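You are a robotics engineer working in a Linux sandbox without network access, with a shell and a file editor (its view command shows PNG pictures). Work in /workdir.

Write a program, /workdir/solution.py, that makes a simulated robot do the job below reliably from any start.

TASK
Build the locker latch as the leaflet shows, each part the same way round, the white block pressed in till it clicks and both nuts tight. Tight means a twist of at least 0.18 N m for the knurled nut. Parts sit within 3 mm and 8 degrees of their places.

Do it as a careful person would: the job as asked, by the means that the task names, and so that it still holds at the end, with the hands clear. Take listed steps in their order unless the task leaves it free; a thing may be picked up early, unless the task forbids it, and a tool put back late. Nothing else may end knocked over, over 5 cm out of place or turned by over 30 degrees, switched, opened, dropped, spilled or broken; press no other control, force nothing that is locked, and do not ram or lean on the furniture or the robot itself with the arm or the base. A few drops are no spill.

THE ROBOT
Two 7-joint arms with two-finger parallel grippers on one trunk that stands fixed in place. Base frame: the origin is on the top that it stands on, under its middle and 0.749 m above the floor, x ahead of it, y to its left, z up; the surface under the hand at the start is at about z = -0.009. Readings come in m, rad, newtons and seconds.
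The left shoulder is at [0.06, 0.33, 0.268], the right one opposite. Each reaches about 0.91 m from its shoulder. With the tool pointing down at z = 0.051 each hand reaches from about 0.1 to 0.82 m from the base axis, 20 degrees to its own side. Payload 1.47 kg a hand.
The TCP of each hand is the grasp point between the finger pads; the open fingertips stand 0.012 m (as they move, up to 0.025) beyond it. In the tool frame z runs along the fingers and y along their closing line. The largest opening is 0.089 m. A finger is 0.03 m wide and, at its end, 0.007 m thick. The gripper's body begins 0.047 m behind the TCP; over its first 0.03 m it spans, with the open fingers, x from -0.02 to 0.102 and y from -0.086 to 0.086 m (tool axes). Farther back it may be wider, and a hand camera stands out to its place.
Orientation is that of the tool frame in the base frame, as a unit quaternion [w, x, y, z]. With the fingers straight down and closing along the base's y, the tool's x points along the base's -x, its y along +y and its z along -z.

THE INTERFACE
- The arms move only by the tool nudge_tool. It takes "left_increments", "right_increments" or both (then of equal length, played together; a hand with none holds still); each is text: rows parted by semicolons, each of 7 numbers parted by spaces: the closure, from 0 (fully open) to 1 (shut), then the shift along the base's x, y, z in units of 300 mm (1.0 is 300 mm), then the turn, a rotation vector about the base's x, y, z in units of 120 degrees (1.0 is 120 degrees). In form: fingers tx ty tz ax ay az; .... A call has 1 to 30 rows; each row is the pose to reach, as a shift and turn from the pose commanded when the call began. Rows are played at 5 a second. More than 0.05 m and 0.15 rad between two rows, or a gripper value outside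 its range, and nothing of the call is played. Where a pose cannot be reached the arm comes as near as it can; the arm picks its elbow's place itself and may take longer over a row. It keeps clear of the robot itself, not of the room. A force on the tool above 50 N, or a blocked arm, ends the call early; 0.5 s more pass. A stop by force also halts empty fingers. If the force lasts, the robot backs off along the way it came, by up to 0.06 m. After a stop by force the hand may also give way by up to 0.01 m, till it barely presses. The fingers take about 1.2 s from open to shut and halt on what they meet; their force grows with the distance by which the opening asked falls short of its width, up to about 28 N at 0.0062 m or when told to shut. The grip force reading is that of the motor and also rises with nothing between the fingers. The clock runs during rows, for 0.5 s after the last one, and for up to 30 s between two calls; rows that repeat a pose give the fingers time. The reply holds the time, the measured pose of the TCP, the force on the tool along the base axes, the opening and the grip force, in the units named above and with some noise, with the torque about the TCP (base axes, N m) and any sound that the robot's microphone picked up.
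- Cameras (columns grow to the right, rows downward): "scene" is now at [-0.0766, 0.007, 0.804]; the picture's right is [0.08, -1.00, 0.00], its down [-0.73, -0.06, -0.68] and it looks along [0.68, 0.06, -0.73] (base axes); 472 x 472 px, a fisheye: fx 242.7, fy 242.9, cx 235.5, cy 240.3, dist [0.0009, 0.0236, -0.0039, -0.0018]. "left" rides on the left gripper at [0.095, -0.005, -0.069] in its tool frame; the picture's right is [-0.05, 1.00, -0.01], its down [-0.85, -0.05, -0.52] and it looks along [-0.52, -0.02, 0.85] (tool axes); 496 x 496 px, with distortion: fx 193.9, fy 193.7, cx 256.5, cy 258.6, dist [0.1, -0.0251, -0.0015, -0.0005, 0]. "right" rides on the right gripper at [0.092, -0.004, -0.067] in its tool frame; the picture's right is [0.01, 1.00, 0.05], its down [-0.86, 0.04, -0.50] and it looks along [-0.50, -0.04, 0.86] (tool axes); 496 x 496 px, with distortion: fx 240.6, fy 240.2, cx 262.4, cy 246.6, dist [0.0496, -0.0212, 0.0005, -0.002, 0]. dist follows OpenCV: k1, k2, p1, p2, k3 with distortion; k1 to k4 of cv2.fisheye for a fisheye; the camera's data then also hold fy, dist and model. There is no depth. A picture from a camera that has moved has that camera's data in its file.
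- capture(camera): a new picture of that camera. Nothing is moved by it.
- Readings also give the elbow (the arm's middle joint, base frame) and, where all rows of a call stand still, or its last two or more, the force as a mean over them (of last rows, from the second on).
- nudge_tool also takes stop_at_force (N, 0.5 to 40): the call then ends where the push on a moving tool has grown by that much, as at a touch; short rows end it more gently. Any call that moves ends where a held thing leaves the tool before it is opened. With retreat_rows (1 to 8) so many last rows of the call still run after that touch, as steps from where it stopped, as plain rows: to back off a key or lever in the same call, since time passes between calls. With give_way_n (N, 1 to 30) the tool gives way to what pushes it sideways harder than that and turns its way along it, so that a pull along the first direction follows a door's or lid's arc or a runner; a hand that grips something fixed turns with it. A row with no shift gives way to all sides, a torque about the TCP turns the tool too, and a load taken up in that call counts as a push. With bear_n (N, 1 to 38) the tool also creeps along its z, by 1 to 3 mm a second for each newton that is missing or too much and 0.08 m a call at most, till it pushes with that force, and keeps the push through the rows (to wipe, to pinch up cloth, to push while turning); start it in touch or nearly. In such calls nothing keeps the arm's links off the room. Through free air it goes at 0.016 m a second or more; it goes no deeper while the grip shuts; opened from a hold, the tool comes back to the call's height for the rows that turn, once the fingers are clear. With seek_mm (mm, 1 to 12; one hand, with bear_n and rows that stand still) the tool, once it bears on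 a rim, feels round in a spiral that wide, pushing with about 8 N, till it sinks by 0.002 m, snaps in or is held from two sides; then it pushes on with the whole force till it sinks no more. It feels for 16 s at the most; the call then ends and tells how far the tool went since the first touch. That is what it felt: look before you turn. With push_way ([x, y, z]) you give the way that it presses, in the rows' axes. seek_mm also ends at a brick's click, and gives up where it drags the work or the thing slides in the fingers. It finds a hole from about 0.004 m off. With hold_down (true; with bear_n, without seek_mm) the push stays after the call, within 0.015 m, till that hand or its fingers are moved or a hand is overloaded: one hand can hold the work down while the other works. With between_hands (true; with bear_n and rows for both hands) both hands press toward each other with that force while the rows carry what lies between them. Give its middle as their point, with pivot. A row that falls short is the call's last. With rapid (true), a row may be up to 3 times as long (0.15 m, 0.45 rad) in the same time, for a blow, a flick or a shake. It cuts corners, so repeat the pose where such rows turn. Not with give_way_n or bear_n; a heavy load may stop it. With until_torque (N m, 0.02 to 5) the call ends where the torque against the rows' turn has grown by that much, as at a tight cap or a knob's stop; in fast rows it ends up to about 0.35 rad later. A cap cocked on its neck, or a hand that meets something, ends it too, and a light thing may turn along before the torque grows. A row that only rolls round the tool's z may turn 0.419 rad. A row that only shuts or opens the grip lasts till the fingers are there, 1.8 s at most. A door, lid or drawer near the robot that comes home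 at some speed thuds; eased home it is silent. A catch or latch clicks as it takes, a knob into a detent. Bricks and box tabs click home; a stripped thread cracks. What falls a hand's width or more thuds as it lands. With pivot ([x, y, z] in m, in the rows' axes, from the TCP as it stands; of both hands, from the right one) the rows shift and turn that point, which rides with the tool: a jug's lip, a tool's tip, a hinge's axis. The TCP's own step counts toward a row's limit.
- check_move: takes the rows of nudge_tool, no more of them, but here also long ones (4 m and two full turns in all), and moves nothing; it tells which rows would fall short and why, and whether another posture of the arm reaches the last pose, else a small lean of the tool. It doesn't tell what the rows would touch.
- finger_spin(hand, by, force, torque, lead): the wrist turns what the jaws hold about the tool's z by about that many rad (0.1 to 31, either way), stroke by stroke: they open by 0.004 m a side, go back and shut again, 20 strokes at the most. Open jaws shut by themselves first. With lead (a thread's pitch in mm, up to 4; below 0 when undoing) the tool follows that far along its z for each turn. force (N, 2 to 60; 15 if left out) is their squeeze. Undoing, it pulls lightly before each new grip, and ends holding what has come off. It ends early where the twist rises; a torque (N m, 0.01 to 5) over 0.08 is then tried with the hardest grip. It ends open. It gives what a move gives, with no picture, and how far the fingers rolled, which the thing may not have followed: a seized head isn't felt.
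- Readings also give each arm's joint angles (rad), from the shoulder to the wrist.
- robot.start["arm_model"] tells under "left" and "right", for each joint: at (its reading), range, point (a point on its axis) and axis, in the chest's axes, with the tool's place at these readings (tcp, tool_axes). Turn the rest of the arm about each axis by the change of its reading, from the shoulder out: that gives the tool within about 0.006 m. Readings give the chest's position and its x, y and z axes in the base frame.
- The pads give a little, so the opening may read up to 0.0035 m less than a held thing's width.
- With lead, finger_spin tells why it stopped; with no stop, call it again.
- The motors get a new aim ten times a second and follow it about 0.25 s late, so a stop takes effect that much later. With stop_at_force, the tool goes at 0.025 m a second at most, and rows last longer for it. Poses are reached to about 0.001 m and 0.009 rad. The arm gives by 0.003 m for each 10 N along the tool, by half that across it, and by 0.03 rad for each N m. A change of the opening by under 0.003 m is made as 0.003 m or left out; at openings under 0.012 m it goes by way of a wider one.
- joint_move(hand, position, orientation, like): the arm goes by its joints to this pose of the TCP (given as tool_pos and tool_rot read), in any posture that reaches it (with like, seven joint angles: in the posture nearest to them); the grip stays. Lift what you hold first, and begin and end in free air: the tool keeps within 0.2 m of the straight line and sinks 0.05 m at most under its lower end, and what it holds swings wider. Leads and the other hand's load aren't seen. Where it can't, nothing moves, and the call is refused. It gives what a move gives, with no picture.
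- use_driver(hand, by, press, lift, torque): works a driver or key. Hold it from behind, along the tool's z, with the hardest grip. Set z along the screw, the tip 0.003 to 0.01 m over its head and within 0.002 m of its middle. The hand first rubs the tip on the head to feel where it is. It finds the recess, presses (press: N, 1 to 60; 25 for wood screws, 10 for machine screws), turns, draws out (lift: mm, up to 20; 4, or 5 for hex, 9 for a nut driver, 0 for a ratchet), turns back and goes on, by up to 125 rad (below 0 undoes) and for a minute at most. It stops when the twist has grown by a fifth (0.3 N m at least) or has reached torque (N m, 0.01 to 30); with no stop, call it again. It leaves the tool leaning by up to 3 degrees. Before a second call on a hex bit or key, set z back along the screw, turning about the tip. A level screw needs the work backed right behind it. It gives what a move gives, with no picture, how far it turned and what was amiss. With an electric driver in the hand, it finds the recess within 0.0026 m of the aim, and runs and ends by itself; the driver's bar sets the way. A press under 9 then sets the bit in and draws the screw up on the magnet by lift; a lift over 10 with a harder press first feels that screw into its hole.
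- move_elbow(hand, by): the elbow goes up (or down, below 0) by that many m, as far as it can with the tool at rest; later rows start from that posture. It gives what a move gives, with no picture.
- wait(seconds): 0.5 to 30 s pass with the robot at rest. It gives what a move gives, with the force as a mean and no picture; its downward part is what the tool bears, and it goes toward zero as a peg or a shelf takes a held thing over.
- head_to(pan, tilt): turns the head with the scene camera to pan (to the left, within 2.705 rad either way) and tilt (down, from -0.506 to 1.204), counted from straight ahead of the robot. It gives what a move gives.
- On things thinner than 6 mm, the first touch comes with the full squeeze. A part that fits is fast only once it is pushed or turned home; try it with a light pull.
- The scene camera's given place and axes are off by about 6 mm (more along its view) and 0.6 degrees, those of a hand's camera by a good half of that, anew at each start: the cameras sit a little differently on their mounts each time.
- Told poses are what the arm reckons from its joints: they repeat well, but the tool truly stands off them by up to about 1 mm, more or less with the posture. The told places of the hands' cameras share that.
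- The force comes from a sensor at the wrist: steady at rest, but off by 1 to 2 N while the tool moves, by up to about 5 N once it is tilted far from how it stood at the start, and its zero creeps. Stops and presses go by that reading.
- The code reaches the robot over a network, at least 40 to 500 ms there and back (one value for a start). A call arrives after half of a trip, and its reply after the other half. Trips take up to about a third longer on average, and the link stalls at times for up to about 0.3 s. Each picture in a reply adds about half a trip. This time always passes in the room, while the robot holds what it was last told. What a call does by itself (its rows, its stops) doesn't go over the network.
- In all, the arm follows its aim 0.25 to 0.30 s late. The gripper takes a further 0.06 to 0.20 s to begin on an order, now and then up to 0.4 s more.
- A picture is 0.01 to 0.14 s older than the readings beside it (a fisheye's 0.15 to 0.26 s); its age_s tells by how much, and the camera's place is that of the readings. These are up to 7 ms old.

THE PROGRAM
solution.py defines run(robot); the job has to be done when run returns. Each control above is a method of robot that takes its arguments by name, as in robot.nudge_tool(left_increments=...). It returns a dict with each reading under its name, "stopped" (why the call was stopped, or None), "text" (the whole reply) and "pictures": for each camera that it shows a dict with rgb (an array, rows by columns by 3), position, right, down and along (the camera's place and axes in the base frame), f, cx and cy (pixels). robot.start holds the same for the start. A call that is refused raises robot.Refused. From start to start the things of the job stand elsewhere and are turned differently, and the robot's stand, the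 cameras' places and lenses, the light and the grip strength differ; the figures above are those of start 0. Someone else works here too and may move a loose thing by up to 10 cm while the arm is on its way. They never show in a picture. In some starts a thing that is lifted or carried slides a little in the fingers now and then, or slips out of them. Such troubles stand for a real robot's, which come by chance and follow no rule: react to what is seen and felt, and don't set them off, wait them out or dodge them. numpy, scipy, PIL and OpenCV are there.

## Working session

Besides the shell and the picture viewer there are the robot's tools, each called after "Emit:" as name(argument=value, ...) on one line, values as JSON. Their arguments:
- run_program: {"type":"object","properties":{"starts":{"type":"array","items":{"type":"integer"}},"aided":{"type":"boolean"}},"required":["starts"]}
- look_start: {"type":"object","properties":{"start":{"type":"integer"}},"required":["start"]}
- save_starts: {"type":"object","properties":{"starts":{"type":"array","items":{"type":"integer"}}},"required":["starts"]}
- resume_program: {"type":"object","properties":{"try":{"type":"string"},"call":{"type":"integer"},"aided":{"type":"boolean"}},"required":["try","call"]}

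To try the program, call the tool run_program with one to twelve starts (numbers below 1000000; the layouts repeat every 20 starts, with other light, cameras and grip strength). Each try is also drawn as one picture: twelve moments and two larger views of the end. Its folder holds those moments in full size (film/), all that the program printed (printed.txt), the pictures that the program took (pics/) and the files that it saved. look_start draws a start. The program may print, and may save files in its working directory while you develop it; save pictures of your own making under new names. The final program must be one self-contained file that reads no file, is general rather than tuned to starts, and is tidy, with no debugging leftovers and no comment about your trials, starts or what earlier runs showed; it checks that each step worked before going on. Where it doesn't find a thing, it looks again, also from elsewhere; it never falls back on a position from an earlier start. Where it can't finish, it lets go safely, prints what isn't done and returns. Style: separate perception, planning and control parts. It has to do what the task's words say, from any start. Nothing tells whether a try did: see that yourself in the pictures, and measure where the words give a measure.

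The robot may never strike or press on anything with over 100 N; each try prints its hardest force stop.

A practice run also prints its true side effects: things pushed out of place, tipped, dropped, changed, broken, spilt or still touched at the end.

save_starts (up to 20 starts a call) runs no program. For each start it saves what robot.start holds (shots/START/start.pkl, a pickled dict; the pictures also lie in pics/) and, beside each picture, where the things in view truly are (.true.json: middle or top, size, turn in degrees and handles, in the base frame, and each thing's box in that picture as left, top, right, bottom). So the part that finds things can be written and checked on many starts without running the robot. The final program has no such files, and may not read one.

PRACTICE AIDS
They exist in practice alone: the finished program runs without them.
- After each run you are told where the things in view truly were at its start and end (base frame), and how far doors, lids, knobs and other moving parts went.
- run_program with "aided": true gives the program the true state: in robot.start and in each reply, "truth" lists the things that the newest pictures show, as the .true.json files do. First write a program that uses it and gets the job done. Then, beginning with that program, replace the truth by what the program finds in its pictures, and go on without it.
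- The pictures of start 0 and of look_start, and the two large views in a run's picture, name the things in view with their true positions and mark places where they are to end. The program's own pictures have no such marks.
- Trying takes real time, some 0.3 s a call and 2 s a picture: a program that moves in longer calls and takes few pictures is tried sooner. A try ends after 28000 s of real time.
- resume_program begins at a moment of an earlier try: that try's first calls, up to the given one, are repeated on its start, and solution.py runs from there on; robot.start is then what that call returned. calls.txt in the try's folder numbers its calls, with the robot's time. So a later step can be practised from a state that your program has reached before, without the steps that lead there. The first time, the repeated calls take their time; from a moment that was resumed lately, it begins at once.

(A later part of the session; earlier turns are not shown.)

```bash
cd /workdir && cat src/g_arm.py src/h_grips.py
```

```text
# =============================================================================
# Planning: arm kinematics and routes
# =============================================================================

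ROW_SHIFT = 0.045
ROW_TURN = 0.132
MOST_ROWS = 30
CLEARANCE = 0.011


class Linkage:
    """The kinematics of one arm."""

    def __init__(self, model, chest):
        self.at, self.limits = np.array(model["at"]), np.array(model["range"])
        self.points, self.axes = chest(model["point"]), unit(model["axis"]) @ chest.rot.T
        u, _, vt = np.linalg.svd(np.array(model["tool_axes"]).T)
        self.tool = chest @ Pose(u @ vt, model["tcp"])
        self.shoulder, self.sense = self.points[0], np.sign(self.axes[0][2])

    def place(self, joints):
        """The tool's pose, and a point and the axis of each joint."""
        rot, pos = np.eye(3), np.zeros(3)
        points, axes = np.empty((7, 3)), np.empty((7, 3))
        for i in range(7):
            points[i], axes[i] = rot @ self.points[i] + pos, rot @ self.axes[i]
            rot = rot @ turn(self.axes[i] * (joints[i] - self.at[i]))
            pos = points[i] - rot @ self.points[i]
        return Pose(rot, pos) @ self.tool, points, axes

    def limbs(self, joints):
        """Points along the arm from the shoulder to the flange."""
        _, points, axes = self.place(joints)
        bend = points[4] + axes[4] * (axes[4] @ (points[3] - points[4]))
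        line = [points[0], points[3], bend, points[4], points[6]]
        return np.vstack([np.linspace(a, b, int(norm(b - a) / 0.05) + 2)
                          for a, b in zip(line, line[1:])])

    def solve(self, joints, goal, freedom=np.ones(7), steps=40):
        """The joints that reach a pose with the least change, or None."""
        joints = np.array(joints, float)
        for _ in range(steps):
            tool, points, axes = self.place(joints)
            error = tool.step_to(goal)
            if norm(error) < 5e-4:
                return joints
            slopes = np.vstack([np.cross(axes, tool.pos - points).T, axes.T]) * freedom
            change = slopes.T @ np.linalg.solve(slopes @ slopes.T + 1e-4 * np.eye(6), error)
            joints += change * min(1, 0.35 / max(np.abs(change).max(), 1e-9))
        return None

    def slack(self, joints):
        """How far the nearest joint is from its end."""
        return float(np.minimum(joints - self.limits[:, 0], self.limits[:, 1] - joints).min())

    def strain(self, joints):
        """A cost for postures near a joint's end or with the wrist or the elbow straight."""
        return (4 * max(0.4 - self.slack(joints), 0) + 4 * max(0.35 - abs(joints[5]), 0)
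                + 2 * max(0.9 - joints[3], 0) + 0.5 * abs(joints[2]) + (joints[5] < 0))

    def postures(self, goal):
        """Yields postures that reach a pose: the plain one, then with the elbow or wrist turned."""
        side = bearing(goal([0, 0, -0.25]) - self.shoulder)
        roll = self.sense * wrap(side - heading_of(goal))
        for swing, flip in ((0, 0), (0.7, 0), (-0.7, 0), (0, 1), (0.5, 1), (-0.5, 1)):
            seed = [self.sense * side - swing, 0, swing, 2.2, flip * np.pi,
                    0.94 - 1.88 * flip, roll + flip * np.pi]
            joints = self.solve(seed, goal, np.array([1, 1, 0, 1, 1, 1, 1]))
            if joints is not None:
                joints[::2] = wrap(joints[::2])
                if self.slack(joints) > 0.08:
                    yield joints

    def follow(self, joints, poses):
        """The postures in which the arm would pass these poses, or None if it can't."""
        passed = []
        for pose in poses:
            reached = self.solve(joints, pose, steps=8)
            if (reached is None or np.abs(reached - joints).max() > 0.7
                    or self.slack(reached) < min(0.04, self.slack(joints))):
                return None
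            joints = reached
            passed.append(joints)
        return passed

    def effort(self, joints, poses):
        """The worst strain on the way along these poses; infinite if it can't be gone."""
        passed = self.follow(joints, poses)
        return np.inf if passed is None else max(map(self.strain, [joints, *passed]))

    def best_posture(self, goal, then=()):
        """The least effort for reaching a pose and going on from it, and the posture for that."""
        best = np.inf, None
        for joints in self.postures(goal):
            best = cheapest([best, (self.effort(joints, then), joints)])[0]
            if best[0] < 0.4:
                break
        return best


def track(start, goal, laps=0, round_about=None, step=ROW_SHIFT):
    """Row poses from one tool pose to another, straight or in an arc round a point."""
    swing = wrap(heading_of(goal) - heading_of(start)) + 2 * np.pi * laps
    lean = turn_vector(start.rot.T @ turn_z(-swing) @ goal.rot)
    centre, arc = np.zeros(3), 0.0
    if round_about is not None:
        centre = round_about
        arc = wrap(bearing(goal.pos - centre) - bearing(start.pos - centre))
    first, last = start.pos - centre, turn_z(-arc) @ (goal.pos - centre)
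    length = norm(last - first) + abs(arc) * max(norm(first[:2]), norm(last[:2]))
    count = int(max(length / step, (abs(swing) + norm(lean)) / ROW_TURN)) + 1
    return [Pose(turn_z(swing * f) @ start.rot @ turn(lean * f),
                 centre + turn_z(arc * f) @ (first + (last - first) * f))
            for f in np.arange(1, count + 1) / count]


def at_least(pose, height):
    return pose.raised(max(height - pose.pos[2], 0))


@dataclass
class Space:
    """The room in which one arm moves, with its fingers so far open and perhaps a load.

    On longer ways the hand and its load stay above the floor.
    """
    linkage: Linkage
    obstacles: list
    opening: float
    load: Body = None
    floor: float = 0.0

    def bodies(self, tool):
        carried = [Body(self.load.shape, tool @ self.load.pose)] if self.load else []
        return [gripper(tool, self.opening), *carried]

    def room(self, tool, limit=0.015):
        """The least gap between the hand with its load and anything else."""
        return min(body.gap(other, limit) for body in self.bodies(tool) for other in self.obstacles)

    def dip(self, tool):
        """How far the hand or its load reaches under the floor."""
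        return self.floor - min(body.corners[:, 2].min() for body in self.bodies(tool))

    def limbs_clear(self, joints):
        points = self.linkage.limbs(joints)
        points = points[np.linalg.norm(points - self.linkage.shoulder, axis=1) > 0.2]
        return all(body.distances(points, 0.06).min() > 0.05 for body in self.obstacles)

    def approach(self, tool, then=()):
        """The effort and the posture for reaching a pose and going on from it, if the arm has room."""
        effort, posture = self.linkage.best_posture(tool, then)
        return (effort, posture) if posture is not None and self.limbs_clear(posture) else (np.inf, None)

    def carry(self, start, joints, goal):
        """The effort and a rough way from one low pose to another. A change of posture costs much."""
        effort = self.approach(goal.raised(0.04), [goal])[0]
        if effort < np.inf:
            for laps, about in self.manners(start, goal):
                way = [start, *track(start.raised(0.06), goal.raised(0.06), laps, about)[1::2], goal.raised(0.06), goal]
                passed = self.linkage.follow(joints, way)
                if passed and self.limbs_clear(passed[-1]):
                    return max(map(self.linkage.strain, passed[len(passed) // 3:])), way
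        return effort + 4, [start]

    def manners(self, start, goal):
        """Turning the short or the long way, going straight or round the shoulder."""
        swing = wrap(heading_of(goal) - heading_of(start))
        return itertools.product((0, -np.sign(swing)), (None, self.linkage.shoulder))

    def lifted_clear(self, tool):
        """The pose raised till it has room, or None."""
        for rise in max(self.dip(tool) - 0.02, 0) + np.array([0, 0.01, 0.025, 0.05, 0.1]):
            if self.room(tool.raised(rise)) > CLEARANCE + 2 * MM:
                return tool.raised(rise)
        return None

    def passable(self, poses):
        """Whether a way has the usual clearance; near an end that has less, less will do."""
        ends = [(end.pos, self.room(end)) for end in (poses[0], poses[-1])]
        halves = [a.stepped(a.step_to(b) / 2) for a, b in zip(poses, poses[1:])]
        return all(self.room(pose) > min(CLEARANCE, *(room - 2 * MM + 0.1 * norm(pose.pos - end) for end, room in ends))
                   for pose in poses[1:-1] + halves)

    def routes(self, start, joints, goal):
        """Yields clear ways to a pose, low ones first, each with the posture at its end."""
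        ends = start, goal
        room = min(map(self.room, ends))
        low = max(end.pos[2] + self.dip(end) for end in ends)
        heights = [low, *(max(low, start.pos[2], goal.pos[2]) + np.array([0, 0.02, 0.05, 0.1, 0.16, 0.24]))]
        if max(map(self.dip, ends)) < 0.025 and room > CLEARANCE:
            heights.insert(0, -np.inf)
        for laps, about in self.manners(start, goal):
            for height in heights:
                first, last = (at_least(end, height) for end in ends)
                rise = track(start, first) + [first] if height > start.pos[2] else []
                fall = [last] + track(last, goal, step=0.02) if height > goal.pos[2] else []
                level = track(first, last, laps, about)
                if self.passable([first] + level) and all(self.room(p) > min(room, 0) - MM for p in rise + fall):
                    passed = self.linkage.follow(joints, rise + level + fall)
                    if passed and all(self.limbs_clear(posture) for posture in passed[::-3]):
                        yield rise + level + fall, passed[-1]
                    break

    def swing_clear(self, joints, posture):
        """Whether the arm can go straight by its joints from one posture to another."""
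        return all(self.room(self.linkage.place(between)[0], 0.04) > 0.03 and self.limbs_clear(between)
                   for between in np.linspace(joints, posture, 25))

    def way_to(self, hub, tool, joints):
        """A route from a pose to a point that hardly turns the wrist, or None."""
        shoulder = self.linkage.shoulder
        swings = wrap(bearing(hub - shoulder) - bearing(tool.pos - shoulder)), 0.0
        return next((route for swing in swings
                     for route in self.routes(tool, joints, Pose(turn_z(swing) @ tool.rot, hub))), None)

    def detour(self, start, joints, goal, posture, height):
        """A way to a roomy spot, the posture to change to there, and the way on to the goal; or None."""
        hubs = [self.linkage.shoulder * [1, 1, 0] + reach * flat(side * DEG) + UP * height
                for reach in (0.33, 0.43) for side in range(-60, 61, 20)]
        for hub in sorted(hubs, key=lambda hub: norm(hub - start.pos) + norm(hub - goal.pos)):
            if all(self.room(Pose(tool_axes(k * np.pi / 3), hub), 0.05) > 0.04 for k in range(6)):
                there, back = self.way_to(hub, start, joints), self.way_to(hub, goal, posture)
                if there and back and self.swing_clear(there[1], back[1]):
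                    return there[0], back[1], back[0][::-1] + [goal]
        return None


# =============================================================================
# Planning: where to look from
# =============================================================================

EYE = np.array([0.093, 0.0, -0.068])


def eye_pose(place, distance, heading, tilt, lean, aside=0.0):
    """The tool pose whose camera sees a place from this far off, leaning toward its heading."""
    rot = tool_axes(heading, tilt)
    way = unit(UP + flat(heading) * np.tan(lean) + rot[:, 1] * np.tan(aside))
    return Pose(rot, place + way * distance - rot @ EYE)


def viewpoint(space, furniture, place, distance, angles, seen, wish, insistence, tilts):
    """The cost and the tool pose of the easiest clear view of a place that is unlike those seen.

    It has one of the angles and tilts, and a heading near to the wish.
    """
    options = []
    for swing, (rank, tilt), angle in itertools.product(np.arange(-180, 180, 20) * DEG, enumerate(tilts), angles):
        tool = eye_pose(place, distance, wish + swing, tilt * DEG, *np.multiply(angle, DEG))
        sameness = sum(max(0.55 - angle_between(tool(EYE) - place, view.pose.pos - place), 0) for view in seen)
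        options.append((insistence * abs(swing) + 0.25 * rank + 5 * sameness, tool))
    best, points = (np.inf, None), place + 0.02 * BALL * [1, 1, 0]
    for cost, wanted in cheapest(options):
        tool = space.lifted_clear(wanted) if cost < best[0] else None
        if tool:
            cost += 15 * (tool.pos[2] - wanted.pos[2])
            cost += 4 * np.any([body.hides(tool(EYE), points) for body in furniture], axis=0).mean()
            if cost < best[0]:
                best = cheapest([best, (cost + space.approach(tool)[0], tool)])[0]
    return best


# =============================================================================
# Planning: grips
# =============================================================================

HOVER = 0.03
PICK_PLAY = 0.011
RELEASE_PLAY = 0.005
FINGER_ROOM = 1.3 * MM
STRADDLE = 0.0145  # an opening that clears a bush


@dataclass(eq=False)
class Transfer:
    """Taking a part at one pose and putting it at another.

    `hold` is the tool in the part's frame, `way` roughly the tool's poses between the two.
    """
    cost: float
    hand: str = None
    width: float = None
    hold: Pose = None
    pick: Pose = None
    place: Pose = None
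    way: list = None


def way_out(tool):
    """The direction in which open fingers leave a part: between upward and back along them."""
    across = tool.rot[:, 1]
    return unit(unit(UP - across * across[2]) - tool.rot[:, 2])


def backed_off(tool, by=HOVER):
    return tool.shifted(way_out(tool) * by)


def holds_along(kind, pinch, rot, ups):
    """The holds on a pinch with these tool axes, firmest first, each with its cost.

    With each of the `ups` pointing up, the hand stays above the part's foot.
    """
    spots = grid(1, 1, 0.125).reshape(-1, 3)[:, [0, 2, 1]] * [pinch.half[0], 0, pinch.half[1]]
    spots = spots @ pinch.frame.rot.T @ rot
    first, last = spots[:, 2].min(), spots[:, 2].max()
    depths = np.arange(min(last + MM, first + 0.026), first + min(last - first, 4 * MM) / 1.5, -1.2 * MM)
    aside, depth = (values.reshape(-1, 1) for values in np.meshgrid(np.arange(-9, 10) * 1.5 * MM, depths))
    share = ((np.abs(spots[:, 0] - aside) < 13 * MM) & (spots[:, 2] < depth - 0.5 * MM)).mean(axis=1)
    tools = pinch.frame.pos + np.c_[aside, 0 * aside, depth - finger_reach(pinch.width)] @ rot.T
    usable = share > pinch.least
    hand = gripper(Pose(rot), pinch.width + PICK_PLAY).corners
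    for up in ups:
        usable &= tools @ up + (hand @ up).min() > (kind.shape.corners @ up).min() + FINGER_ROOM
    costs = 2.5 * (1 - np.sqrt(share)) + 20 * np.abs(aside[:, 0])
    order = [i for i in np.argsort(costs) if usable[i]]
    if kind.turns == ROUND:  # turning the hand makes room as well as shifting it would
        order = [i for k, i in enumerate(order) if depth[i] not in depth[order[:k]]]
    return [(costs[i], Pose(rot, tools[i])) for i in order]


def hold_families(kind, pose, up, slant):
    """Yields the ways to set the fingers on a part so that it can be put down with `up` upward.

    Each is a least cost, the pinch's width, its holds, and the twins of the pose that it is for.
    As the part is put down, the hand is tilted by no more than the slant.
    """
    alike = {}
    for twin in kind.twins(pose):
        alike.setdefault(tuple(np.rint(twin.rot[2] * 8)), []).append(twin)
    for twins, pinch, sign, angle in itertools.product(alike.values(), kind.pinches, (1, -1), range(0, 360, 5)):
        rot = pinch.frame.rot @ turn([0, angle * DEG, 0]) @ np.diag([sign, sign, 1])
        ups = np.array([twins[0].rot[2], up])
        tilts, rolls = np.arccos(np.clip(-ups @ rot[:, 2], -1, 1)), np.abs(ups @ rot[:, 1])
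        if tilts.max() < 68 * DEG and rolls.max() < 0.75 and tilts[1] < slant:
            holds = holds_along(kind, pinch, rot, ups)
            base = pinch.cost + 0.5 * tilts @ tilts + 2 * rolls.sum() + (2 if slant < 1 and tilts[1] > DEG else 0)
            if holds:
                yield base + holds[0][0], pinch.width, [(base + cost, hold) for cost, hold in holds], twins


class Planner:
    """Chooses the hand, the grip and the place for moving a part; unlike the failed ones if it can."""

    def __init__(self, scene, part, spaces, tools, busy, failed=()):
        self.scene, self.kind, self.pose = scene, part.kind, part.pose
        self.spaces, self.tools, self.busy, self.failed = spaces, tools, busy, failed
        self.obstacles = [body for body in scene.obstacles() if body.pose is not part.pose]

    def to_seat(self, seat):
        slant = DEG if self.kind.fastening == "thread" else 16 * DEG
        places = self.kind.twins(self.scene.seat_pose(self.kind, seat).raised(self.kind.drop))
        return self.transfer(UP, slant, lambda hold: places)

    def press(self, seat):
        """The hand, the opening and the last tool pose for pressing the part home with the fingertips."""
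        opening = STRADDLE if self.kind.fastening == "press" else 0.0
        tcp = self.scene.seat_pose(self.kind, seat).pos + UP * (self.kind.shape.size[2] + finger_reach(opening))
        options = []
        for (hand, space), heading in itertools.product(self.spaces.items(), np.arange(0, 360, 30) * DEG):
            tool = Pose(tool_axes(self.scene.case.pose.yaw + heading), tcp)
            cost = space.approach(tool.raised(HOVER), [tool])[0] + (hand != self.busy)
            cost += 0.1 * abs(wrap(heading_of(tool) - heading_of(self.tools[hand])))
            options.append((cost - Space(None, self.obstacles, opening).room(tool, 4 * MM) / MM, hand, opening, tool))
        return cheapest(options)[0][1:]

    def to_free_spot(self):
        """A transfer to open ground that leaves the part upright, or as near to it as can be."""
        now, spots = self.pose.rot[2], self.free_spots()
        for up in sorted(self.kind.rests, key=lambda rest: -rest[2]):
            for spot, short in itertools.product(spots, (0, 0.15, 0.35)):
                nearly = unit(up + short * now)
                transfer = self.transfer(nearly, np.pi, lambda hold: [
                    self.kind.resting(nearly, yaw, spot) for yaw in np.arange(0, 360, 30) * DEG])
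                if transfer:
                    return transfer
        return None

    def free_spots(self, count=3):
        """Places on the board with the most room round them, best where both hands reach."""
        board = self.scene.board
        spots = board.pose(grid(*board.shape.size[:2] / 2 - 0.035, 0.01).reshape(-1, 3)
                           + board.shape.middle * [1, 1, 0])
        things = [body for body in self.obstacles if body not in (board, self.scene.table)]
        room = np.min([body.distances(spots + UP * height, 0.075) for body in things
                       for height in (5 * MM, 10 * MM)], axis=0)
        worth = np.where(under(self.scene.case, spots, 0) | (room < self.kind.shape.radius + 0.01), -1, room)
        for space in self.spaces.values():
            reach = np.linalg.norm((spots - space.linkage.shoulder)[:, :2], axis=1)
            worth -= 0.25 * np.maximum(np.abs(reach - 0.45) - 0.13, 0)
        chosen = []
        while len(chosen) < count and worth.max() > -0.5:
            chosen.append(spots[worth.argmax()])
            worth[np.linalg.norm(spots - chosen[-1], axis=1) < 0.1] = -1
        return chosen

    def has_room(self, tool, opening):
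        """Whether the hand has room at a pose and on its way out of it."""
        space, hover = Space(None, self.obstacles, opening), backed_off(tool)
        poses = tool, hover, backed_off(tool, HOVER / 2), hover.raised(HOVER), hover.raised(2 * HOVER)
        return tool.rot[2, 2] < -0.3 and all(space.room(pose, 0.005) > FINGER_ROOM for pose in poses)

    def fits(self, hold, width):
        """Whether the fingers miss the rest of the part, even if they are set a little off."""
        body = Body(self.kind.shape, Pose())
        return all(gripper(hold @ Pose(pos=(off, 0, MM)), width + 0.3 * MM).gap(body, MM) > 0 for off in (-MM, MM))

    @staticmethod
    def easiest(hold, poses, heading, judge):
        """The least effort for holding the part at one of these poses, that pose and its way."""
        best = np.inf, None, None
        for cost, pose in cheapest((0.1 * abs(wrap(heading_of(pose @ hold) - heading)), pose) for pose in poses):
            if cost + 0.25 < best[0]:
                effort, way = judge(pose @ hold)
                best = cheapest([best, (cost + effort, pose, way)])[0]
        return best

    def transfer(self, up, slant, places_for):
        """The best transfer that ends with the part's direction `up` upward, or None."""
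        best = Transfer(14)
        for least, width, holds, twins in cheapest(hold_families(self.kind, self.pose, up, slant))[:80]:
            if least + 0.3 > best.cost:
                break
            for cost, hold, picks, places in self.clear_hold(width, holds, twins, places_for):
                for hand, space in self.spaces.items():
                    first, pick, posture = self.easiest(hold, picks, heading_of(self.tools[hand]),
                                                        lambda tool: space.approach(backed_off(tool), [tool]))
                    first += cost + 0.4 * (hand != self.busy)
                    first += sum((1 + (hand == old.hand)) * max(0.5 - norm(old.hold.step_to(hold)[3:]), 0)
                                 for old in self.failed)
                    if first < best.cost:
                        second, place, way = self.easiest(hold, places, heading_of(pick @ hold),
                                                          lambda tool: space.carry(pick @ hold, posture, tool))
                        if first + second < best.cost:
                            best = Transfer(first + second, hand, width, hold, pick, place, way)
        return best if best.hand else None

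    def clear_hold(self, width, holds, twins, places_for):
        """Yields the firmest of the holds that has room at both ends, with the poses where it has."""
        roomy = Space(None, self.obstacles, width)
        twins = [twin for twin in twins if roomy.room(backed_off(twin @ holds[0][1]), MM) > -0.008]
        for cost, hold in holds if twins else ():
            if self.fits(hold, width):
                picks = [twin for twin in twins if self.has_room(twin @ hold, width + PICK_PLAY)]
                places = picks and [place for place in places_for(hold)
                                    if self.has_room(place @ hold, width + RELEASE_PLAY)]
                if places:
                    yield cost, hold, picks, places
                    return
```

```bash
cd /workdir && cat src/i_control.py src/j_look.py
```

```text
# =============================================================================
# Control: the arms
# =============================================================================

WIDEST = 0.089
GIVE = 0.2 * MM  # how far the arm yields to one newton


class Setback(Exception):
    """A step didn't go as planned."""


class Slip(Setback):
    """The load has left the fingers."""


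class Rig:
    """The robot with its latest readings. One arm works at a time; the other one is parked."""

    def __init__(self, robot, scene):
        self.robot, self.scene, self.state = robot, scene, dict(robot.start)
        chest = Pose(np.array(self.state["chest axes"]).T, self.state["chest position"])
        self.arms = [Arm(self, hand, Linkage(self.state["arm_model"][hand], chest)) for hand in HANDS]
        self.mounts = {camera: np.zeros(6) for camera in (*HANDS, "scene")}
        self.arm, self.clicks = self.arms[0], 0
        _ST["mounts"] = self.mounts  # DEV

    def use(self, hand):
        """Makes this the working arm."""
        if hand != self.arm.hand:
            self.arm.park()
            self.arm = self.arms[HANDS.index(hand)]
        return self.arm

    def in_turn(self):
        """Both arms, the working one first."""
        return sorted(self.arms, key=lambda arm: arm is not self.arm)

    def call(self, control, **arguments):
        try:
            reply = getattr(self.robot, control)(**arguments)
        except self.robot.Refused as refusal:
            note("refused", control, refusal)  # DEV
            raise Setback(f"{control} was refused: {refusal}") from refusal
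        self.state.update(reply)
        self.clicks += any(sound in str(reply.get("heard")) for sound in ("click", "snap"))
        trace(control, arguments, reply)  # DEV
        return reply

    def look(self, camera):
        """A new view, with the robot's own arms marked as hidden."""
        picture = self.call("capture", camera=camera)["pictures"][camera]
        keep(camera, picture, self.state)  # DEV
        hulls = [hull[hull[:, 2] < 0.4] for body in ROBOT_STAND for hull in body.hulls()]
        for arm in self.arms:
            own = gripper(arm.tool, arm.opening).hulls()
            hulls += own[2:] if arm.hand == camera else own
            hulls += [point + 0.085 * BALL for point in arm.linkage.limbs(arm.joints)
                      if norm(point - picture["position"]) > 0.25]
        return self.scene.read(View(camera, picture, self.mounts[camera], hulls))


class Arm:
    """One arm with its gripper and camera."""

    def __init__(self, rig, hand, linkage):
        self.rig, self.hand, self.linkage = rig, hand, linkage
        self.side = np.sign(linkage.shoulder[1])
        self.closure, self.load = 0.0, None
        self.lag, self.tare, self.preload = np.zeros(6), np.zeros(3), np.zeros(3)
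        self.rest, self.way_back = self.rest_at(0.26, 0), []

    @property
    def tool(self):
        w, x, y, z = self.rig.state[f"{self.hand}_tool_rot"]
        return Pose(Rotation.from_quat([x, y, z, w]).as_matrix(), self.rig.state[f"{self.hand}_tool_pos"])

    @property
    def joints(self):
        return np.array(self.rig.state[f"{self.hand}_joint angles"])

    @property
    def opening(self):
        return self.rig.state[f"{self.hand}_opening"]

    @property
    def force(self):
        """The force on the tool beyond what it last read in free air."""
        return np.array(self.rig.state[f"{self.hand}_force"]) - self.tare

    @property
    def aim(self):
        """The commanded pose, which the tool misses by a little."""
        return self.tool.stepped(self.lag)

    @property
    def space(self):
        scene = self.rig.scene
        [other] = [arm for arm in self.rig.arms if arm is not self]
        parked = [Body(gripper_shape(89), other.rest, 0.02), Body(SHOULDER, Pose(pos=other.linkage.shoulder * [1, 1, 0]))]
        opening = max(self.opening, (1 - self.closure) * WIDEST)
        return Space(self.linkage, scene.obstacles() + parked, opening, self.load, scene.free_height)

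    @property
    def carried(self):
        """Where the load is now."""
        return self.tool @ self.load.pose

    def look(self):
        return self.rig.look(self.hand)

    def rows(self, poses):
        aim, rows, last = self.aim, [], np.zeros(3)
        for pose in poses:
            shift, spin = np.split(aim.step_to(pose), 2)
            last = min((spin + 2 * np.pi * k * unit(spin) for k in (0, -1, 1)), key=lambda v: norm(v - last))
            rows.append(" ".join(f"{v:.6f}" for v in (self.closure, *shift / 0.3, *last / (120 * DEG))))
        return {f"{self.hand}_increments": ";".join(rows)}

    def nudge(self, poses, **options):
        """Plays row poses; tells why they were stopped, if they were."""
        stopped = self.rig.call("nudge_tool", **self.rows(poses), **options)["stopped"]
        miss = self.tool.step_to(poses[-1])
        usual = not stopped and norm(miss[:3]) < 1.5 * MM and norm(miss[3:]) < 0.015
        self.lag = miss * (0.7 if usual else 0)
        if stopped:
            self.preload = np.zeros(3)
        if stopped and "left the tool" in stopped:
            if self.load:
                raise Slip("it slipped out of the fingers")
            return self.nudge(track(self.tool, poses[-1], step=8 * MM) + poses[-1:], **options)
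        return stopped

    def can_reach(self, poses):
        """Asks the robot whether it can pass these poses from where it is."""
        chosen = poses[::-(len(poses) // MOST_ROWS + 1)][::-1]
        return "fall short" not in self.rig.call("check_move", **self.rows(chosen))["text"]

    def play(self, poses):
        """Moves through free air along row poses and comes to rest."""
        poses = poses + poses[-1:]
        for chunk in np.array_split(np.arange(len(poses)), (len(poses) - 1) // int(np.pi / ROW_TURN) + 1):
            rows = [poses[i] for i in chunk]
            stopped = self.nudge(rows)
            miss = self.tool.step_to(rows[-1])
            if stopped or norm(miss[:3]) > 0.015 or norm(miss[3:]) > 0.06:
                note("   miss", miss * 1000, self.joints)  # DEV
                raise Setback(f"the {self.hand} arm fell short: {stopped}")
        self.tare = self.tare + self.force

    def try_route(self, poses):
        """Plays a route if the robot can pass it; tells whether it did."""
        passable = self.can_reach(poses)
        if passable:
            self.way_back = poses[-2::-1] + [self.tool]
            self.play(poses)
        return passable

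    def glide(self, goal, step=0.02):
        self.play(track(self.tool, goal, step=step))

    def feel(self, goal, force, step=1.5 * MM):
        """Moves slowly toward a pose till it meets this force; tells whether it did."""
        step = max(step, norm(goal.pos - self.tool.pos) / (MOST_ROWS - 3))
        stopped = self.nudge(track(self.tool, goal, step=step) + [goal], stop_at_force=force)
        return bool(stopped) or norm(self.force) > force

    def lean(self, shift):
        """Shifts the commanded pose while the tool is in touch, and notes how much the arm has yielded."""
        before = self.tool.pos
        if not self.nudge([self.aim.shifted(shift)] * 2):
            self.preload = self.preload + shift - (self.tool.pos - before)

    def bear(self, force, steps, until=lambda: False):
        """Goes down in small steps till it pushes with this force, yielding to forces from the side."""
        for _ in range(steps):
            if self.force[2] > force or until():
                break
            deeper = np.clip((force - self.force[2]) * GIVE, 0.7 * MM, 1.2 * MM)
            self.lean(self.force * [1, 1, 0] * GIVE / 2 - UP * deeper)
            note("   bear", self.tool.pos * 1000, self.force)  # DEV

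    def rock(self, point, angle):
        """Leans the tool once all round about a point."""
        aim, pivot = self.aim, Pose(pos=point)
        leans = [Pose(turn(flat(side) * angle)) for side in np.arange(9) * np.pi / 4]
        self.nudge([pivot @ lean @ pivot.inv() @ aim for lean in leans] + [aim] * 2)
        note("   rock", self.tool.pos * 1000, self.force)  # DEV

    def ease(self):
        """Backs off till it barely presses."""
        if norm(self.preload) > MM:
            self.lean(-self.preload)
        for _ in range(3):
            if norm(self.force) > 3:
                self.lean(self.force * [0.3, 0.3, 1] * GIVE)
        self.preload = np.zeros(3)

    def set_opening(self, width):
        self.closure = float(np.clip(1 - width / WIDEST, 0, 1))
        self.nudge([self.aim] * 2)

    def travel(self, goal, then=()):
        """Goes to a pose in free air, in a posture from which the poses `then` can be passed."""
        least, posture = self.linkage.best_posture(goal, then)
        if posture is None:
            raise Setback(f"the {self.hand} arm doesn't reach there")
        while not (self.go_directly(goal, then, least + (3.0 if self.load else 0.6)) or self.go_round(goal, posture)):
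            way, self.way_back = self.way_back, []
            if not way or norm(self.tool.step_to(way[0])) > 0.2:
                raise Setback(f"the {self.hand} arm has no clear way there")
            note("way back")  # DEV
            self.play(track(self.tool, way[0]) + way)

    def go_directly(self, goal, then, most_effort):
        """Follows a route that ends in a good posture; tells whether it did."""
        for poses, reached in self.space.routes(self.tool, self.joints, goal):
            if self.linkage.effort(reached, then) < most_effort and self.try_route(poses):
                note("   drift", self.joints - reached) if np.abs(self.joints - reached).max() > 0.3 else None  # DEV
                return self.linkage.effort(self.joints, then) < most_effort + 0.4
        return False

    def go_round(self, goal, posture):
        """Changes the posture at a roomy spot and goes on from there; tells whether it did."""
        note("swing", self.hand, bool(self.load), self.joints, posture)  # DEV
        for height in (0.18, 0.32, 0.42):
            if detour := self.space.detour(self.tool, self.joints, goal, posture, height):
                there, between, onward = detour
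                if self.try_route(there) and self.swing(onward[0], between):
                    if not self.try_route(onward):
                        raise Setback(f"the {self.hand} arm would meet the robot")
                    return True
        return False

    def swing(self, goal, posture):
        """Goes by the joints to a pose in this posture; tells whether it could."""
        x, y, z, w = Rotation.from_matrix(goal.rot).as_quat().tolist()
        try:
            self.rig.call("joint_move", hand=self.hand, position=goal.pos.tolist(),
                          orientation=[w, x, y, z], like=posture.tolist())
        except Setback:
            return False
        self.lag = np.zeros(6)
        return norm(self.tool.step_to(goal)) < 0.03

    def rest_at(self, reach, angle):
        place = self.linkage.shoulder + reach * flat(self.side * angle * DEG) + 0.06 * UP
        return Pose(tool_axes(self.side * (angle - 90) * DEG), place)

    def choose_rest(self):
        """Moves the parking place outward, off the bench, if the wall leaves room for that."""
        poses = self.rest_at(0.36, 65), self.rest_at(0.26, 0), self.rest_at(0.26, -15)
        self.rest = max(poses, key=lambda pose: round(self.space.room(pose, 0.04), 3))

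    def park(self):
        if norm(self.tool.pos - self.rest.pos) > 0.02:
            self.travel(self.rest)


# =============================================================================
# Control: looking about
# =============================================================================

# Headings against the arm's own direction, distances, and tilts in the order of preference.
CALIBRATION_VIEWS = ((-140, 0.19, (8, 0, -10)), (-85, 0.17, (30, 15, 0)), (-30, 0.22, (-15, 0, 15)),
                     (25, 0.16, (15, 0)), (85, 0.19, (30, 15, 0)), (140, 0.24, (0, 10, -10)))
CLOSE_VIEWS = ((32, 22), (32, -22), (3, 0))
FAR = 0.27
NEAR = 0.15


class Lookout:
    """Carries the cameras about to keep the scene up to date."""

    def __init__(self, rig):
        self.rig, self.scene = rig, rig.scene

    def view_of(self, place, distance, angles, arms, seen=(), wish=None, tilts=(8, 25, -10, 42)):
        """A list with one view of a place, by the arm that has it easiest; empty if that fails."""
        options = []
        for arm in arms:
            near = (heading_of(arm.tool), 0.15) if wish is None else (wish, 1.5)
            cost, tool = viewpoint(arm.space, self.scene.furniture(), place, distance, angles, seen, *near, tilts)
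            options.append((cost + 0.7 * (arm is not self.rig.arm), arm, tool))
        _, arm, tool = cheapest(options)[0]
        if tool is None:
            return []
        try:
            self.rig.use(arm.hand).travel(tool)
        except Setback as setback:
            note("no view", setback)  # DEV
            return []
        return [arm.look()]

    def nearest_arm(self, place):
        return min(self.rig.arms, key=lambda arm: norm(place - arm.linkage.shoulder))

    def arms_for(self, place):
        within = [arm for arm in self.rig.arms if norm((place - arm.linkage.shoulder)[:2]) < 0.72]
        return within or [self.nearest_arm(place)]

    def far_views(self, arm, places):
        """Views from high up of those of the places that are nearest to this arm."""
        views, places = [], [place for place in places if self.nearest_arm(place) is arm]
        tag("survey")  # DEV
        while places:
            place = places.pop(int(np.argmin([norm(place - arm.tool.pos) for place in places])))
            views += self.view_of(place, FAR, [(8, 0)], [arm])
        return views

    def close_views(self, place, distance, count=3, seen=()):
        """The views seen so far with so many more, all from different sides."""
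        views = list(seen)
        tag("close")  # DEV
        for _ in range(count):
            views += self.view_of(place, distance, CLOSE_VIEWS, self.arms_for(place), views)
        return views

    def stations(self, offset=(0, 0, 0)):
        """Places all over the board and the table in front of it."""
        return self.scene.board.pose(grid(0.36, 0.15, 0.17).reshape(-1, 3) * [1, 0.85, 1] + [0, -0.03, 0] + offset)

    def find_bench(self):
        """Finds the case, and the leaflet behind it, with the head's camera."""
        for arm in sorted(self.rig.arms, key=lambda arm: norm(arm.tool.pos - arm.rest.pos)):
            arm.park()
        for pan, tilt in ((0.0, 1.1), (0.3, 0.9), (-0.3, 0.9), (0.0, 0.8)):
            self.rig.call("head_to", pan=pan, tilt=tilt)
            self.rig.call("wait", seconds=0.5)
            tag("head")  # DEV
            overview = self.rig.look("scene")
            self.scene.locate(spot_case(overview))
            if self.scene.find_leaflet([overview], (0.2, 0.06), 6 * MM, 0.03):
                return
        raise Setback("the latch's case isn't to be seen")

    def calibration_views(self, arm):
        middle, views = self.scene.case.pose.pos, []
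        for swing, distance, tilts in CALIBRATION_VIEWS:
            wish = bearing(middle - arm.linkage.shoulder) + arm.side * swing * DEG
            tag("calib")  # DEV
            views += self.view_of(middle, distance, [(28 - tilts[0], 0)], [arm], wish=wish, tilts=tilts)
        return views

    def survey(self):
        """Calibrates the cameras on the case, and finds all that is on the bench."""
        self.find_bench()
        for arm in self.rig.in_turn():
            arm.choose_rest()
            arm.park()
        tag("head")  # DEV
        scene, overview, views = self.scene, self.rig.look("scene"), []
        for arm in self.rig.in_turn():
            views += self.calibration_views(arm) + self.far_views(arm, self.stations())
        facing = [view for view in views if norm(view.pose.pos - scene.case.pose.pos) < 0.34
                  and view.sees(view.project(scene.case.corners)).mean() > 0.5]
        sightings = [(view, pose) for view in facing if (pose := case_in_view(view, scene.case.pose))]
        if any(sum(view.camera == hand for view, _ in sightings) < 3 for hand in HANDS):
            raise Setback("the cameras can't be calibrated")
        scale, case_pose = calibrate(sightings)
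        for view in views:
            view.recalibrated()
        scene.measure([overview] + views, scale, case_pose)
        scene.find_leaflet(views, (0.02, 0.02), 4 * MM, 6 * MM)
        scene.find_basket([scene.read(view) for view in [overview] + views])
        scene.find_parts(views)

    def search(self, place, misses):
        """Looks for lost parts: first round a place, and after a miss all over the bench."""
        if misses == 0 and place is not None:
            views = self.close_views(place, 0.24)
        else:
            stations = self.stations(0.05 * flat(2.4 * misses))
            views = [view for arm in self.rig.in_turn() for view in self.far_views(arm, stations)]
        self.scene.find_parts(views)

    def inspect(self, part):
        """Measures from close by how a part lies. If it isn't there any more, its pose becomes None."""
        kind, place, part.pose = part.kind, part.body.middle, None
        views = []
        for _ in range(2):
            views = self.close_views(place, NEAR + 0.5 * kind.shape.radius, 3, views)
            score, pose, lead = self.scene.recognise_at(views, kind, place, len(views))
            note("inspect", kind.name, place * 1000, score, lead); mark(self.scene, "inspect", kind, pose, len(views), score, lead)  # DEV
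            if score < LIKELY - 0.1 or (score > SURE and lead > 0.08):
                break
        if score > LIKELY + 0.1:
            part.pose = pose
        else:
            self.scene.refuted.append((kind, place))

    def finds_seated(self, part, seat):
        """Looks whether a part sits right in this seat."""
        kind, believed, part.pose = part.kind, part.pose, None
        middle = self.scene.seat_pose(kind, seat)(kind.shape.middle)
        views, pose = [], None
        for count in (2, 3):
            if not pose:
                views = self.close_views(middle, NEAR + 0.5 * kind.shape.radius, count, views)
                pose = views and self.scene.seated_pose(views, kind, seat)
        part.pose = pose or believed
        return bool(pose)
```

```bash
cd /workdir && cat src/k_skills.py src/l_job.py
```

```text
# =============================================================================
# Control: handling parts
# =============================================================================

# How far a part may be off along and about the tool's axes: just after closing, and after a carry.
GRIPPED = np.array([1.5 * MM, 0.7 * MM, 0.3 * MM, 0.01, 0.02, 0.02])
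SLID = np.array([0.5 * MM, 0.5 * MM, 3 * MM, 0.01, 0.1, 0.02])
NUDGED = np.array([MM, MM, 0.1 * MM, 0, 0, 0.03])
TOUCH, PUSH, FIRM, HARDEST = 5, 9, 26, 39
SEATED = 1.6 * MM


class Fitter:
    """Takes, places, presses and tightens parts with the working arm."""

    def __init__(self, rig):
        self.rig, self.scene = rig, rig.scene
        self.width = WIDEST

    @property
    def arm(self):
        return self.rig.arm

    def tool_for(self, place, height=0.0):
        """The tool pose that holds the load this high over a place."""
        return place.raised(height) @ self.arm.load.pose.inv()

    def sight_load(self, spread):
        """Measures how the load sits in the fingers; gives the view."""
        arm, view = self.arm, self.arm.look()
        pose = fit_pose([view], arm.load.shape, arm.carried, spread, (6, 4, 2.5, 1.5), axes=arm.tool.rot)
        note("   load", arm.load.pose.step_to(arm.tool.inv() @ pose) * 1000, *edge_support([view], arm.load.shape, pose), arm.opening * 1000); mark(self.scene, "load", arm.load, pose, 1)  # DEV
        arm.load = Body(arm.load.shape, arm.tool.inv() @ pose)
        return view

    def grip(self, part, hold, width, way=()):
        """Sets the fingers on a part and closes them."""
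        arm, kind, self.width = self.arm, part.kind, width
        tool = part.pose @ hold
        arm.set_opening(width + PICK_PLAY)
        arm.travel(backed_off(tool), [tool, *way])
        tag("hover")  # DEV
        view, believed, part.pose = arm.look(), part.pose, None
        score, part.pose = self.scene.refit([view], kind, believed, NUDGED, 3 * MM)
        note("   hover", score, believed.step_to(part.pose) * 1000); mark(self.scene, "hover", kind, part.pose, 1, score)  # DEV
        if score < LIKELY - 0.1:
            raise Setback("it isn't where it was")
        tool = part.pose @ hold
        if not arm.feel(backed_off(tool, 4 * MM), TOUCH, 3 * MM):
            arm.feel(tool, TOUCH)
        note("   at grip", tool.step_to(arm.tool) * 1000, arm.force)  # DEV
        if norm(arm.tool.pos - tool.pos) > 3 * MM:
            raise Setback("the fingers met something")
        arm.set_opening(0)
        note("   closed", arm.opening * 1000, self.width * 1000, arm.force)  # DEV
        if not -4 * MM < arm.opening - width < 2 * MM:
            raise Setback("the fingers didn't close on it as they should")
        arm.load = Body(kind.shape, hold.inv().shifted(arm.tool.local(tool.pos) * [1, 0, 1]))

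    def take(self, part, transfer):
        """Picks a part up."""
        arm, part.pose = self.rig.use(transfer.hand), transfer.pick
        self.grip(part, transfer.hold, transfer.width, transfer.way)
        part.pose = None
        tag("gripped")  # DEV
        self.sight_load(GRIPPED)
        if arm.feel(backed_off(arm.tool), 2 * PUSH, 5 * MM):
            raise Setback("it doesn't come free")

    def let_go(self):
        """Opens the fingers a little, draws them back and opens them wide."""
        arm = self.arm
        arm.ease()
        if arm.closure == 1:
            arm.set_opening(max(self.width, arm.opening) + RELEASE_PLAY)
        arm.load = None
        hover = backed_off(arm.tool)
        clear = hover.raised(np.clip(arm.space.dip(hover), 0, 2 * HOVER))
        arm.play(track(arm.tool, hover, step=8 * MM) + track(hover, clear, step=0.02))
        if replace(arm.space, opening=WIDEST).room(arm.tool) > 0:
            arm.set_opening(WIDEST)

    def set_down(self, part, place):
        """Puts the load on open ground."""
        arm = self.arm
        arm.travel(self.tool_for(place, HOVER), [self.tool_for(place)])
        if not arm.feel(self.tool_for(place, 6 * MM), TOUCH, 4 * MM):
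            arm.feel(self.tool_for(place, -6 * MM), TOUCH - 1, MM)
        note("   set down", place.step_to(arm.carried) * 1000, arm.force)  # DEV
        part.pose = arm.carried
        self.let_go()

    def insert(self, kind, place):
        """Lowers the load into its pocket or onto its pin."""
        arm, seat = self.arm, self.scene.case.pose.inv() @ place
        arm.travel(self.tool_for(place, kind.entry + 12 * MM), [self.tool_for(place, kind.drop)])
        for attempt in range(3):
            tag("above")  # DEV
            view = self.sight_load(SLID)
            place = (self.scene.sight_case(view, Body(arm.load.shape, arm.carried)) or self.scene.case.pose) @ seat
            if self.lower_into(kind, place):
                return
            tag("blocked"); arm.look()  # DEV
            arm.ease()
            arm.glide(self.tool_for(place, kind.entry + 10 * MM), 5 * MM)
        raise Setback("it doesn't go in")

    def lower_into(self, kind, place):
        """Goes straight down to a seat; tells whether the load got there."""
        arm = self.arm

        def height():
            return arm.carried.pos[2] - place.pos[2]

        def home():
            return height() < (kind.drop or kind.proud) + SEATED

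        stages = (kind.entry + 2 * MM, 2 * MM), (kind.entry - 3 * MM, MM), (2 * MM, 2 * MM), (-2 * MM, MM)
        for goal, step in ((max(goal, kind.drop or goal), step) for goal, step in stages):
            if goal < height() - MM:
                touched = arm.feel(self.tool_for(place, goal), TOUCH, step)
                note("   lower", goal * 1000, place.step_to(arm.carried) * 1000, arm.force, touched)  # DEV
                if touched and not home():
                    level = height()
                    arm.bear(PUSH, 8, lambda: home() or height() < level - 3.5 * MM)
                    touched = home() or arm.force[2] > PUSH
                if touched:
                    break
        return height() < kind.proud + SEATED

    def press_home(self, part, hand, opening, tool):
        """Presses a part home with the fingertips; one that sticks is rocked and pressed again."""
        arm, clicks = self.rig.use(hand), self.rig.clicks

        def clicked():
            return self.rig.clicks > clicks

        def home():
            return clicked() if part.kind.fastening == "snap" else arm.tool.pos[2] - tool.pos[2] < SEATED

        arm.set_opening(opening)
        arm.travel(tool.raised(part.kind.proud + 0.012), [tool])
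        arm.feel(tool.raised(-4 * MM), TOUCH)
        note("   touch", tool.step_to(arm.tool) * 1000, arm.force)  # DEV
        for _ in range(6):
            level = arm.tool.pos[2]
            for force in (FIRM, FIRM, FIRM, HARDEST):
                arm.bear(force, 30, clicked)
                if force < HARDEST and not home():
                    arm.rock(arm.tool([0, 0, finger_reach(opening)]), 2 * DEG)
            note("   pressed", tool.step_to(arm.tool) * 1000, arm.force, arm.preload * 1000)  # DEV
            part.fastened, sunk = home(), level - arm.tool.pos[2]
            arm.ease()
            note("   eased", tool.step_to(arm.tool) * 1000, arm.force, part.fastened)  # DEV
            if clicked() or sunk < 0.5 * MM:
                break
        arm.glide(tool.raised(HOVER + part.kind.proud), 8 * MM)
        arm.set_opening(WIDEST)

    def tighten(self, part):
        """Screws the nut between the fingers down and tight."""
        arm = self.arm
        arm.ease()
        for _ in range(6):
            reply = self.rig.call("finger_spin", hand=arm.hand, by=25.0, force=15.0, torque=0.25, lead=1.0)
            if reply["stopped"]:
                break
        arm.lag, arm.closure = np.zeros(6), 1 - arm.opening / WIDEST
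        part.fastened = "torque asked for" in str(reply["stopped"])
        arm.set_opening(0); t0 = self.rig.state[arm.hand + "_wrist_torque"][2]; h0 = heading_of(arm.tool); tag("nut")  # DEV
        for k in range(16):  # DEV
            arm.nudge([arm.aim @ Pose(turn_z(0.015))] * 3); t = self.rig.state[arm.hand + "_wrist_torque"][2] - t0; arm.look() if k == 0 or t > 0.2 else 0  # DEV
            note("   proof", wrap(heading_of(arm.tool) - h0) / DEG, t, arm.force, [(u["yaw"], u["centre"][2]) for u in self.rig.state.get("truth") or [] if "nut" in u["name"]])  # DEV
            if t > 0.3: break  # DEV
        arm.set_opening(0.037)  # DEV


# =============================================================================
# Control: the job
# =============================================================================

MOST_ATTEMPTS = 6


class Job:
    """Builds the parts in, one by one in the leaflet's order."""

    def __init__(self, robot):
        self.scene = Scene()
        self.rig = Rig(robot, self.scene)
        self.lookout, self.fitter = Lookout(self.rig), Fitter(self.rig)
        self.last_seen, self.tried = None, []

    def planner(self, part):
        arms = self.rig.arms
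        return Planner(self.scene, part, {arm.hand: arm.space for arm in arms},
                       {arm.hand: arm.tool for arm in arms}, self.rig.arm.hand, self.tried)

    def plan(self, part, seat):
        """The transfer that brings a part into its seat, or else to open ground, and which it is."""
        planner = self.planner(part)
        direct = planner.to_seat(seat)
        transfer = direct or planner.to_free_spot()
        if not transfer:
            raise Setback("no grip fits")
        note("transfer", part.kind.name, "seat" if direct else "free", transfer.hand, transfer.cost, transfer.width * 1000, transfer.hold.pos * 1000, (transfer.pick @ transfer.hold).rot[2], (transfer.place @ transfer.hold).rot[2])  # DEV
        self.tried.append(transfer)
        return transfer, bool(direct)

    def find(self, kind):
        """A loose part of this kind that has just been seen from close by, or None."""
        for misses in range(4):
            for part in self.scene.loose(kind):
                if part.pose:
                    self.last_seen = part.body.middle
                    self.lookout.inspect(part)
                    if part.pose:
                        return part
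            self.lookout.search(self.last_seen, misses)
        return None

    def move(self, part, seat):
        """Moves a part once, into its seat if that can be done."""
        transfer, direct = self.plan(part, seat)
        self.fitter.take(part, transfer)
        if not direct:
            self.fitter.set_down(part, transfer.place)
            return
        clicks, place = self.rig.clicks, transfer.place.raised(-part.kind.drop)
        self.fitter.insert(part.kind, place)
        part.fastened = self.rig.clicks > clicks
        part.pose = self.rig.arm.carried
        if part.kind.fastening == "thread":
            self.fitter.tighten(part)
        self.fitter.let_go()

    def recover(self, part, slipped):
        """After a setback, puts back what the hand still holds and gets the hand clear."""
        arm = self.rig.arm
        if arm.load and not part.pose:
            self.last_seen = np.r_[arm.carried.pos[:2], self.scene.board.pose.pos[2]]
            if not slipped:
                self.fitter.set_down(part, self.tried[-1].pick)
                return
        self.fitter.let_go()

    def build_in(self, kind, seat):
        place, part, self.tried = self.scene.seat_pose(kind, seat), None, []
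        for _ in range(MOST_ATTEMPTS):
            there = part and part.pose and norm(part.pose.pos - place.pos) < 0.025 and self.lookout.finds_seated(part, seat)
            part = part if there else self.find(kind)
            if not part:
                raise Setback(f"no {kind.name} is to be found")
            try:
                if not there:
                    self.move(part, seat)
                    continue
                if kind.fastening in ("snap", "press") and not part.fastened:
                    self.fitter.press_home(part, *self.planner(part).press(seat))
                if part.fastened or not kind.fastening:
                    part.pose, part.seat = place, seat
                    return
            except Setback as setback:
                note("SETBACK", kind.name, setback)  # DEV
                self.recover(part, isinstance(setback, Slip))
        raise Setback(f"the {kind.name} couldn't be built in")

    def build(self):
        self.lookout.survey()
        for kind in self.scene.kinds:
            for seat in range(len(kind.seats)):
                if not any(part.kind is kind and part.seat == seat for part in self.scene.parts):
                    self.build_in(kind, seat)


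def run(robot):
    job = Job(robot)
    try:
        job.build()
    except Setback as setback:
        print(f"Stopped: {setback}.")
    except Exception: note(_tb.format_exc()); print("CRASH")  # DEV
    job.rig.arm.park()
```

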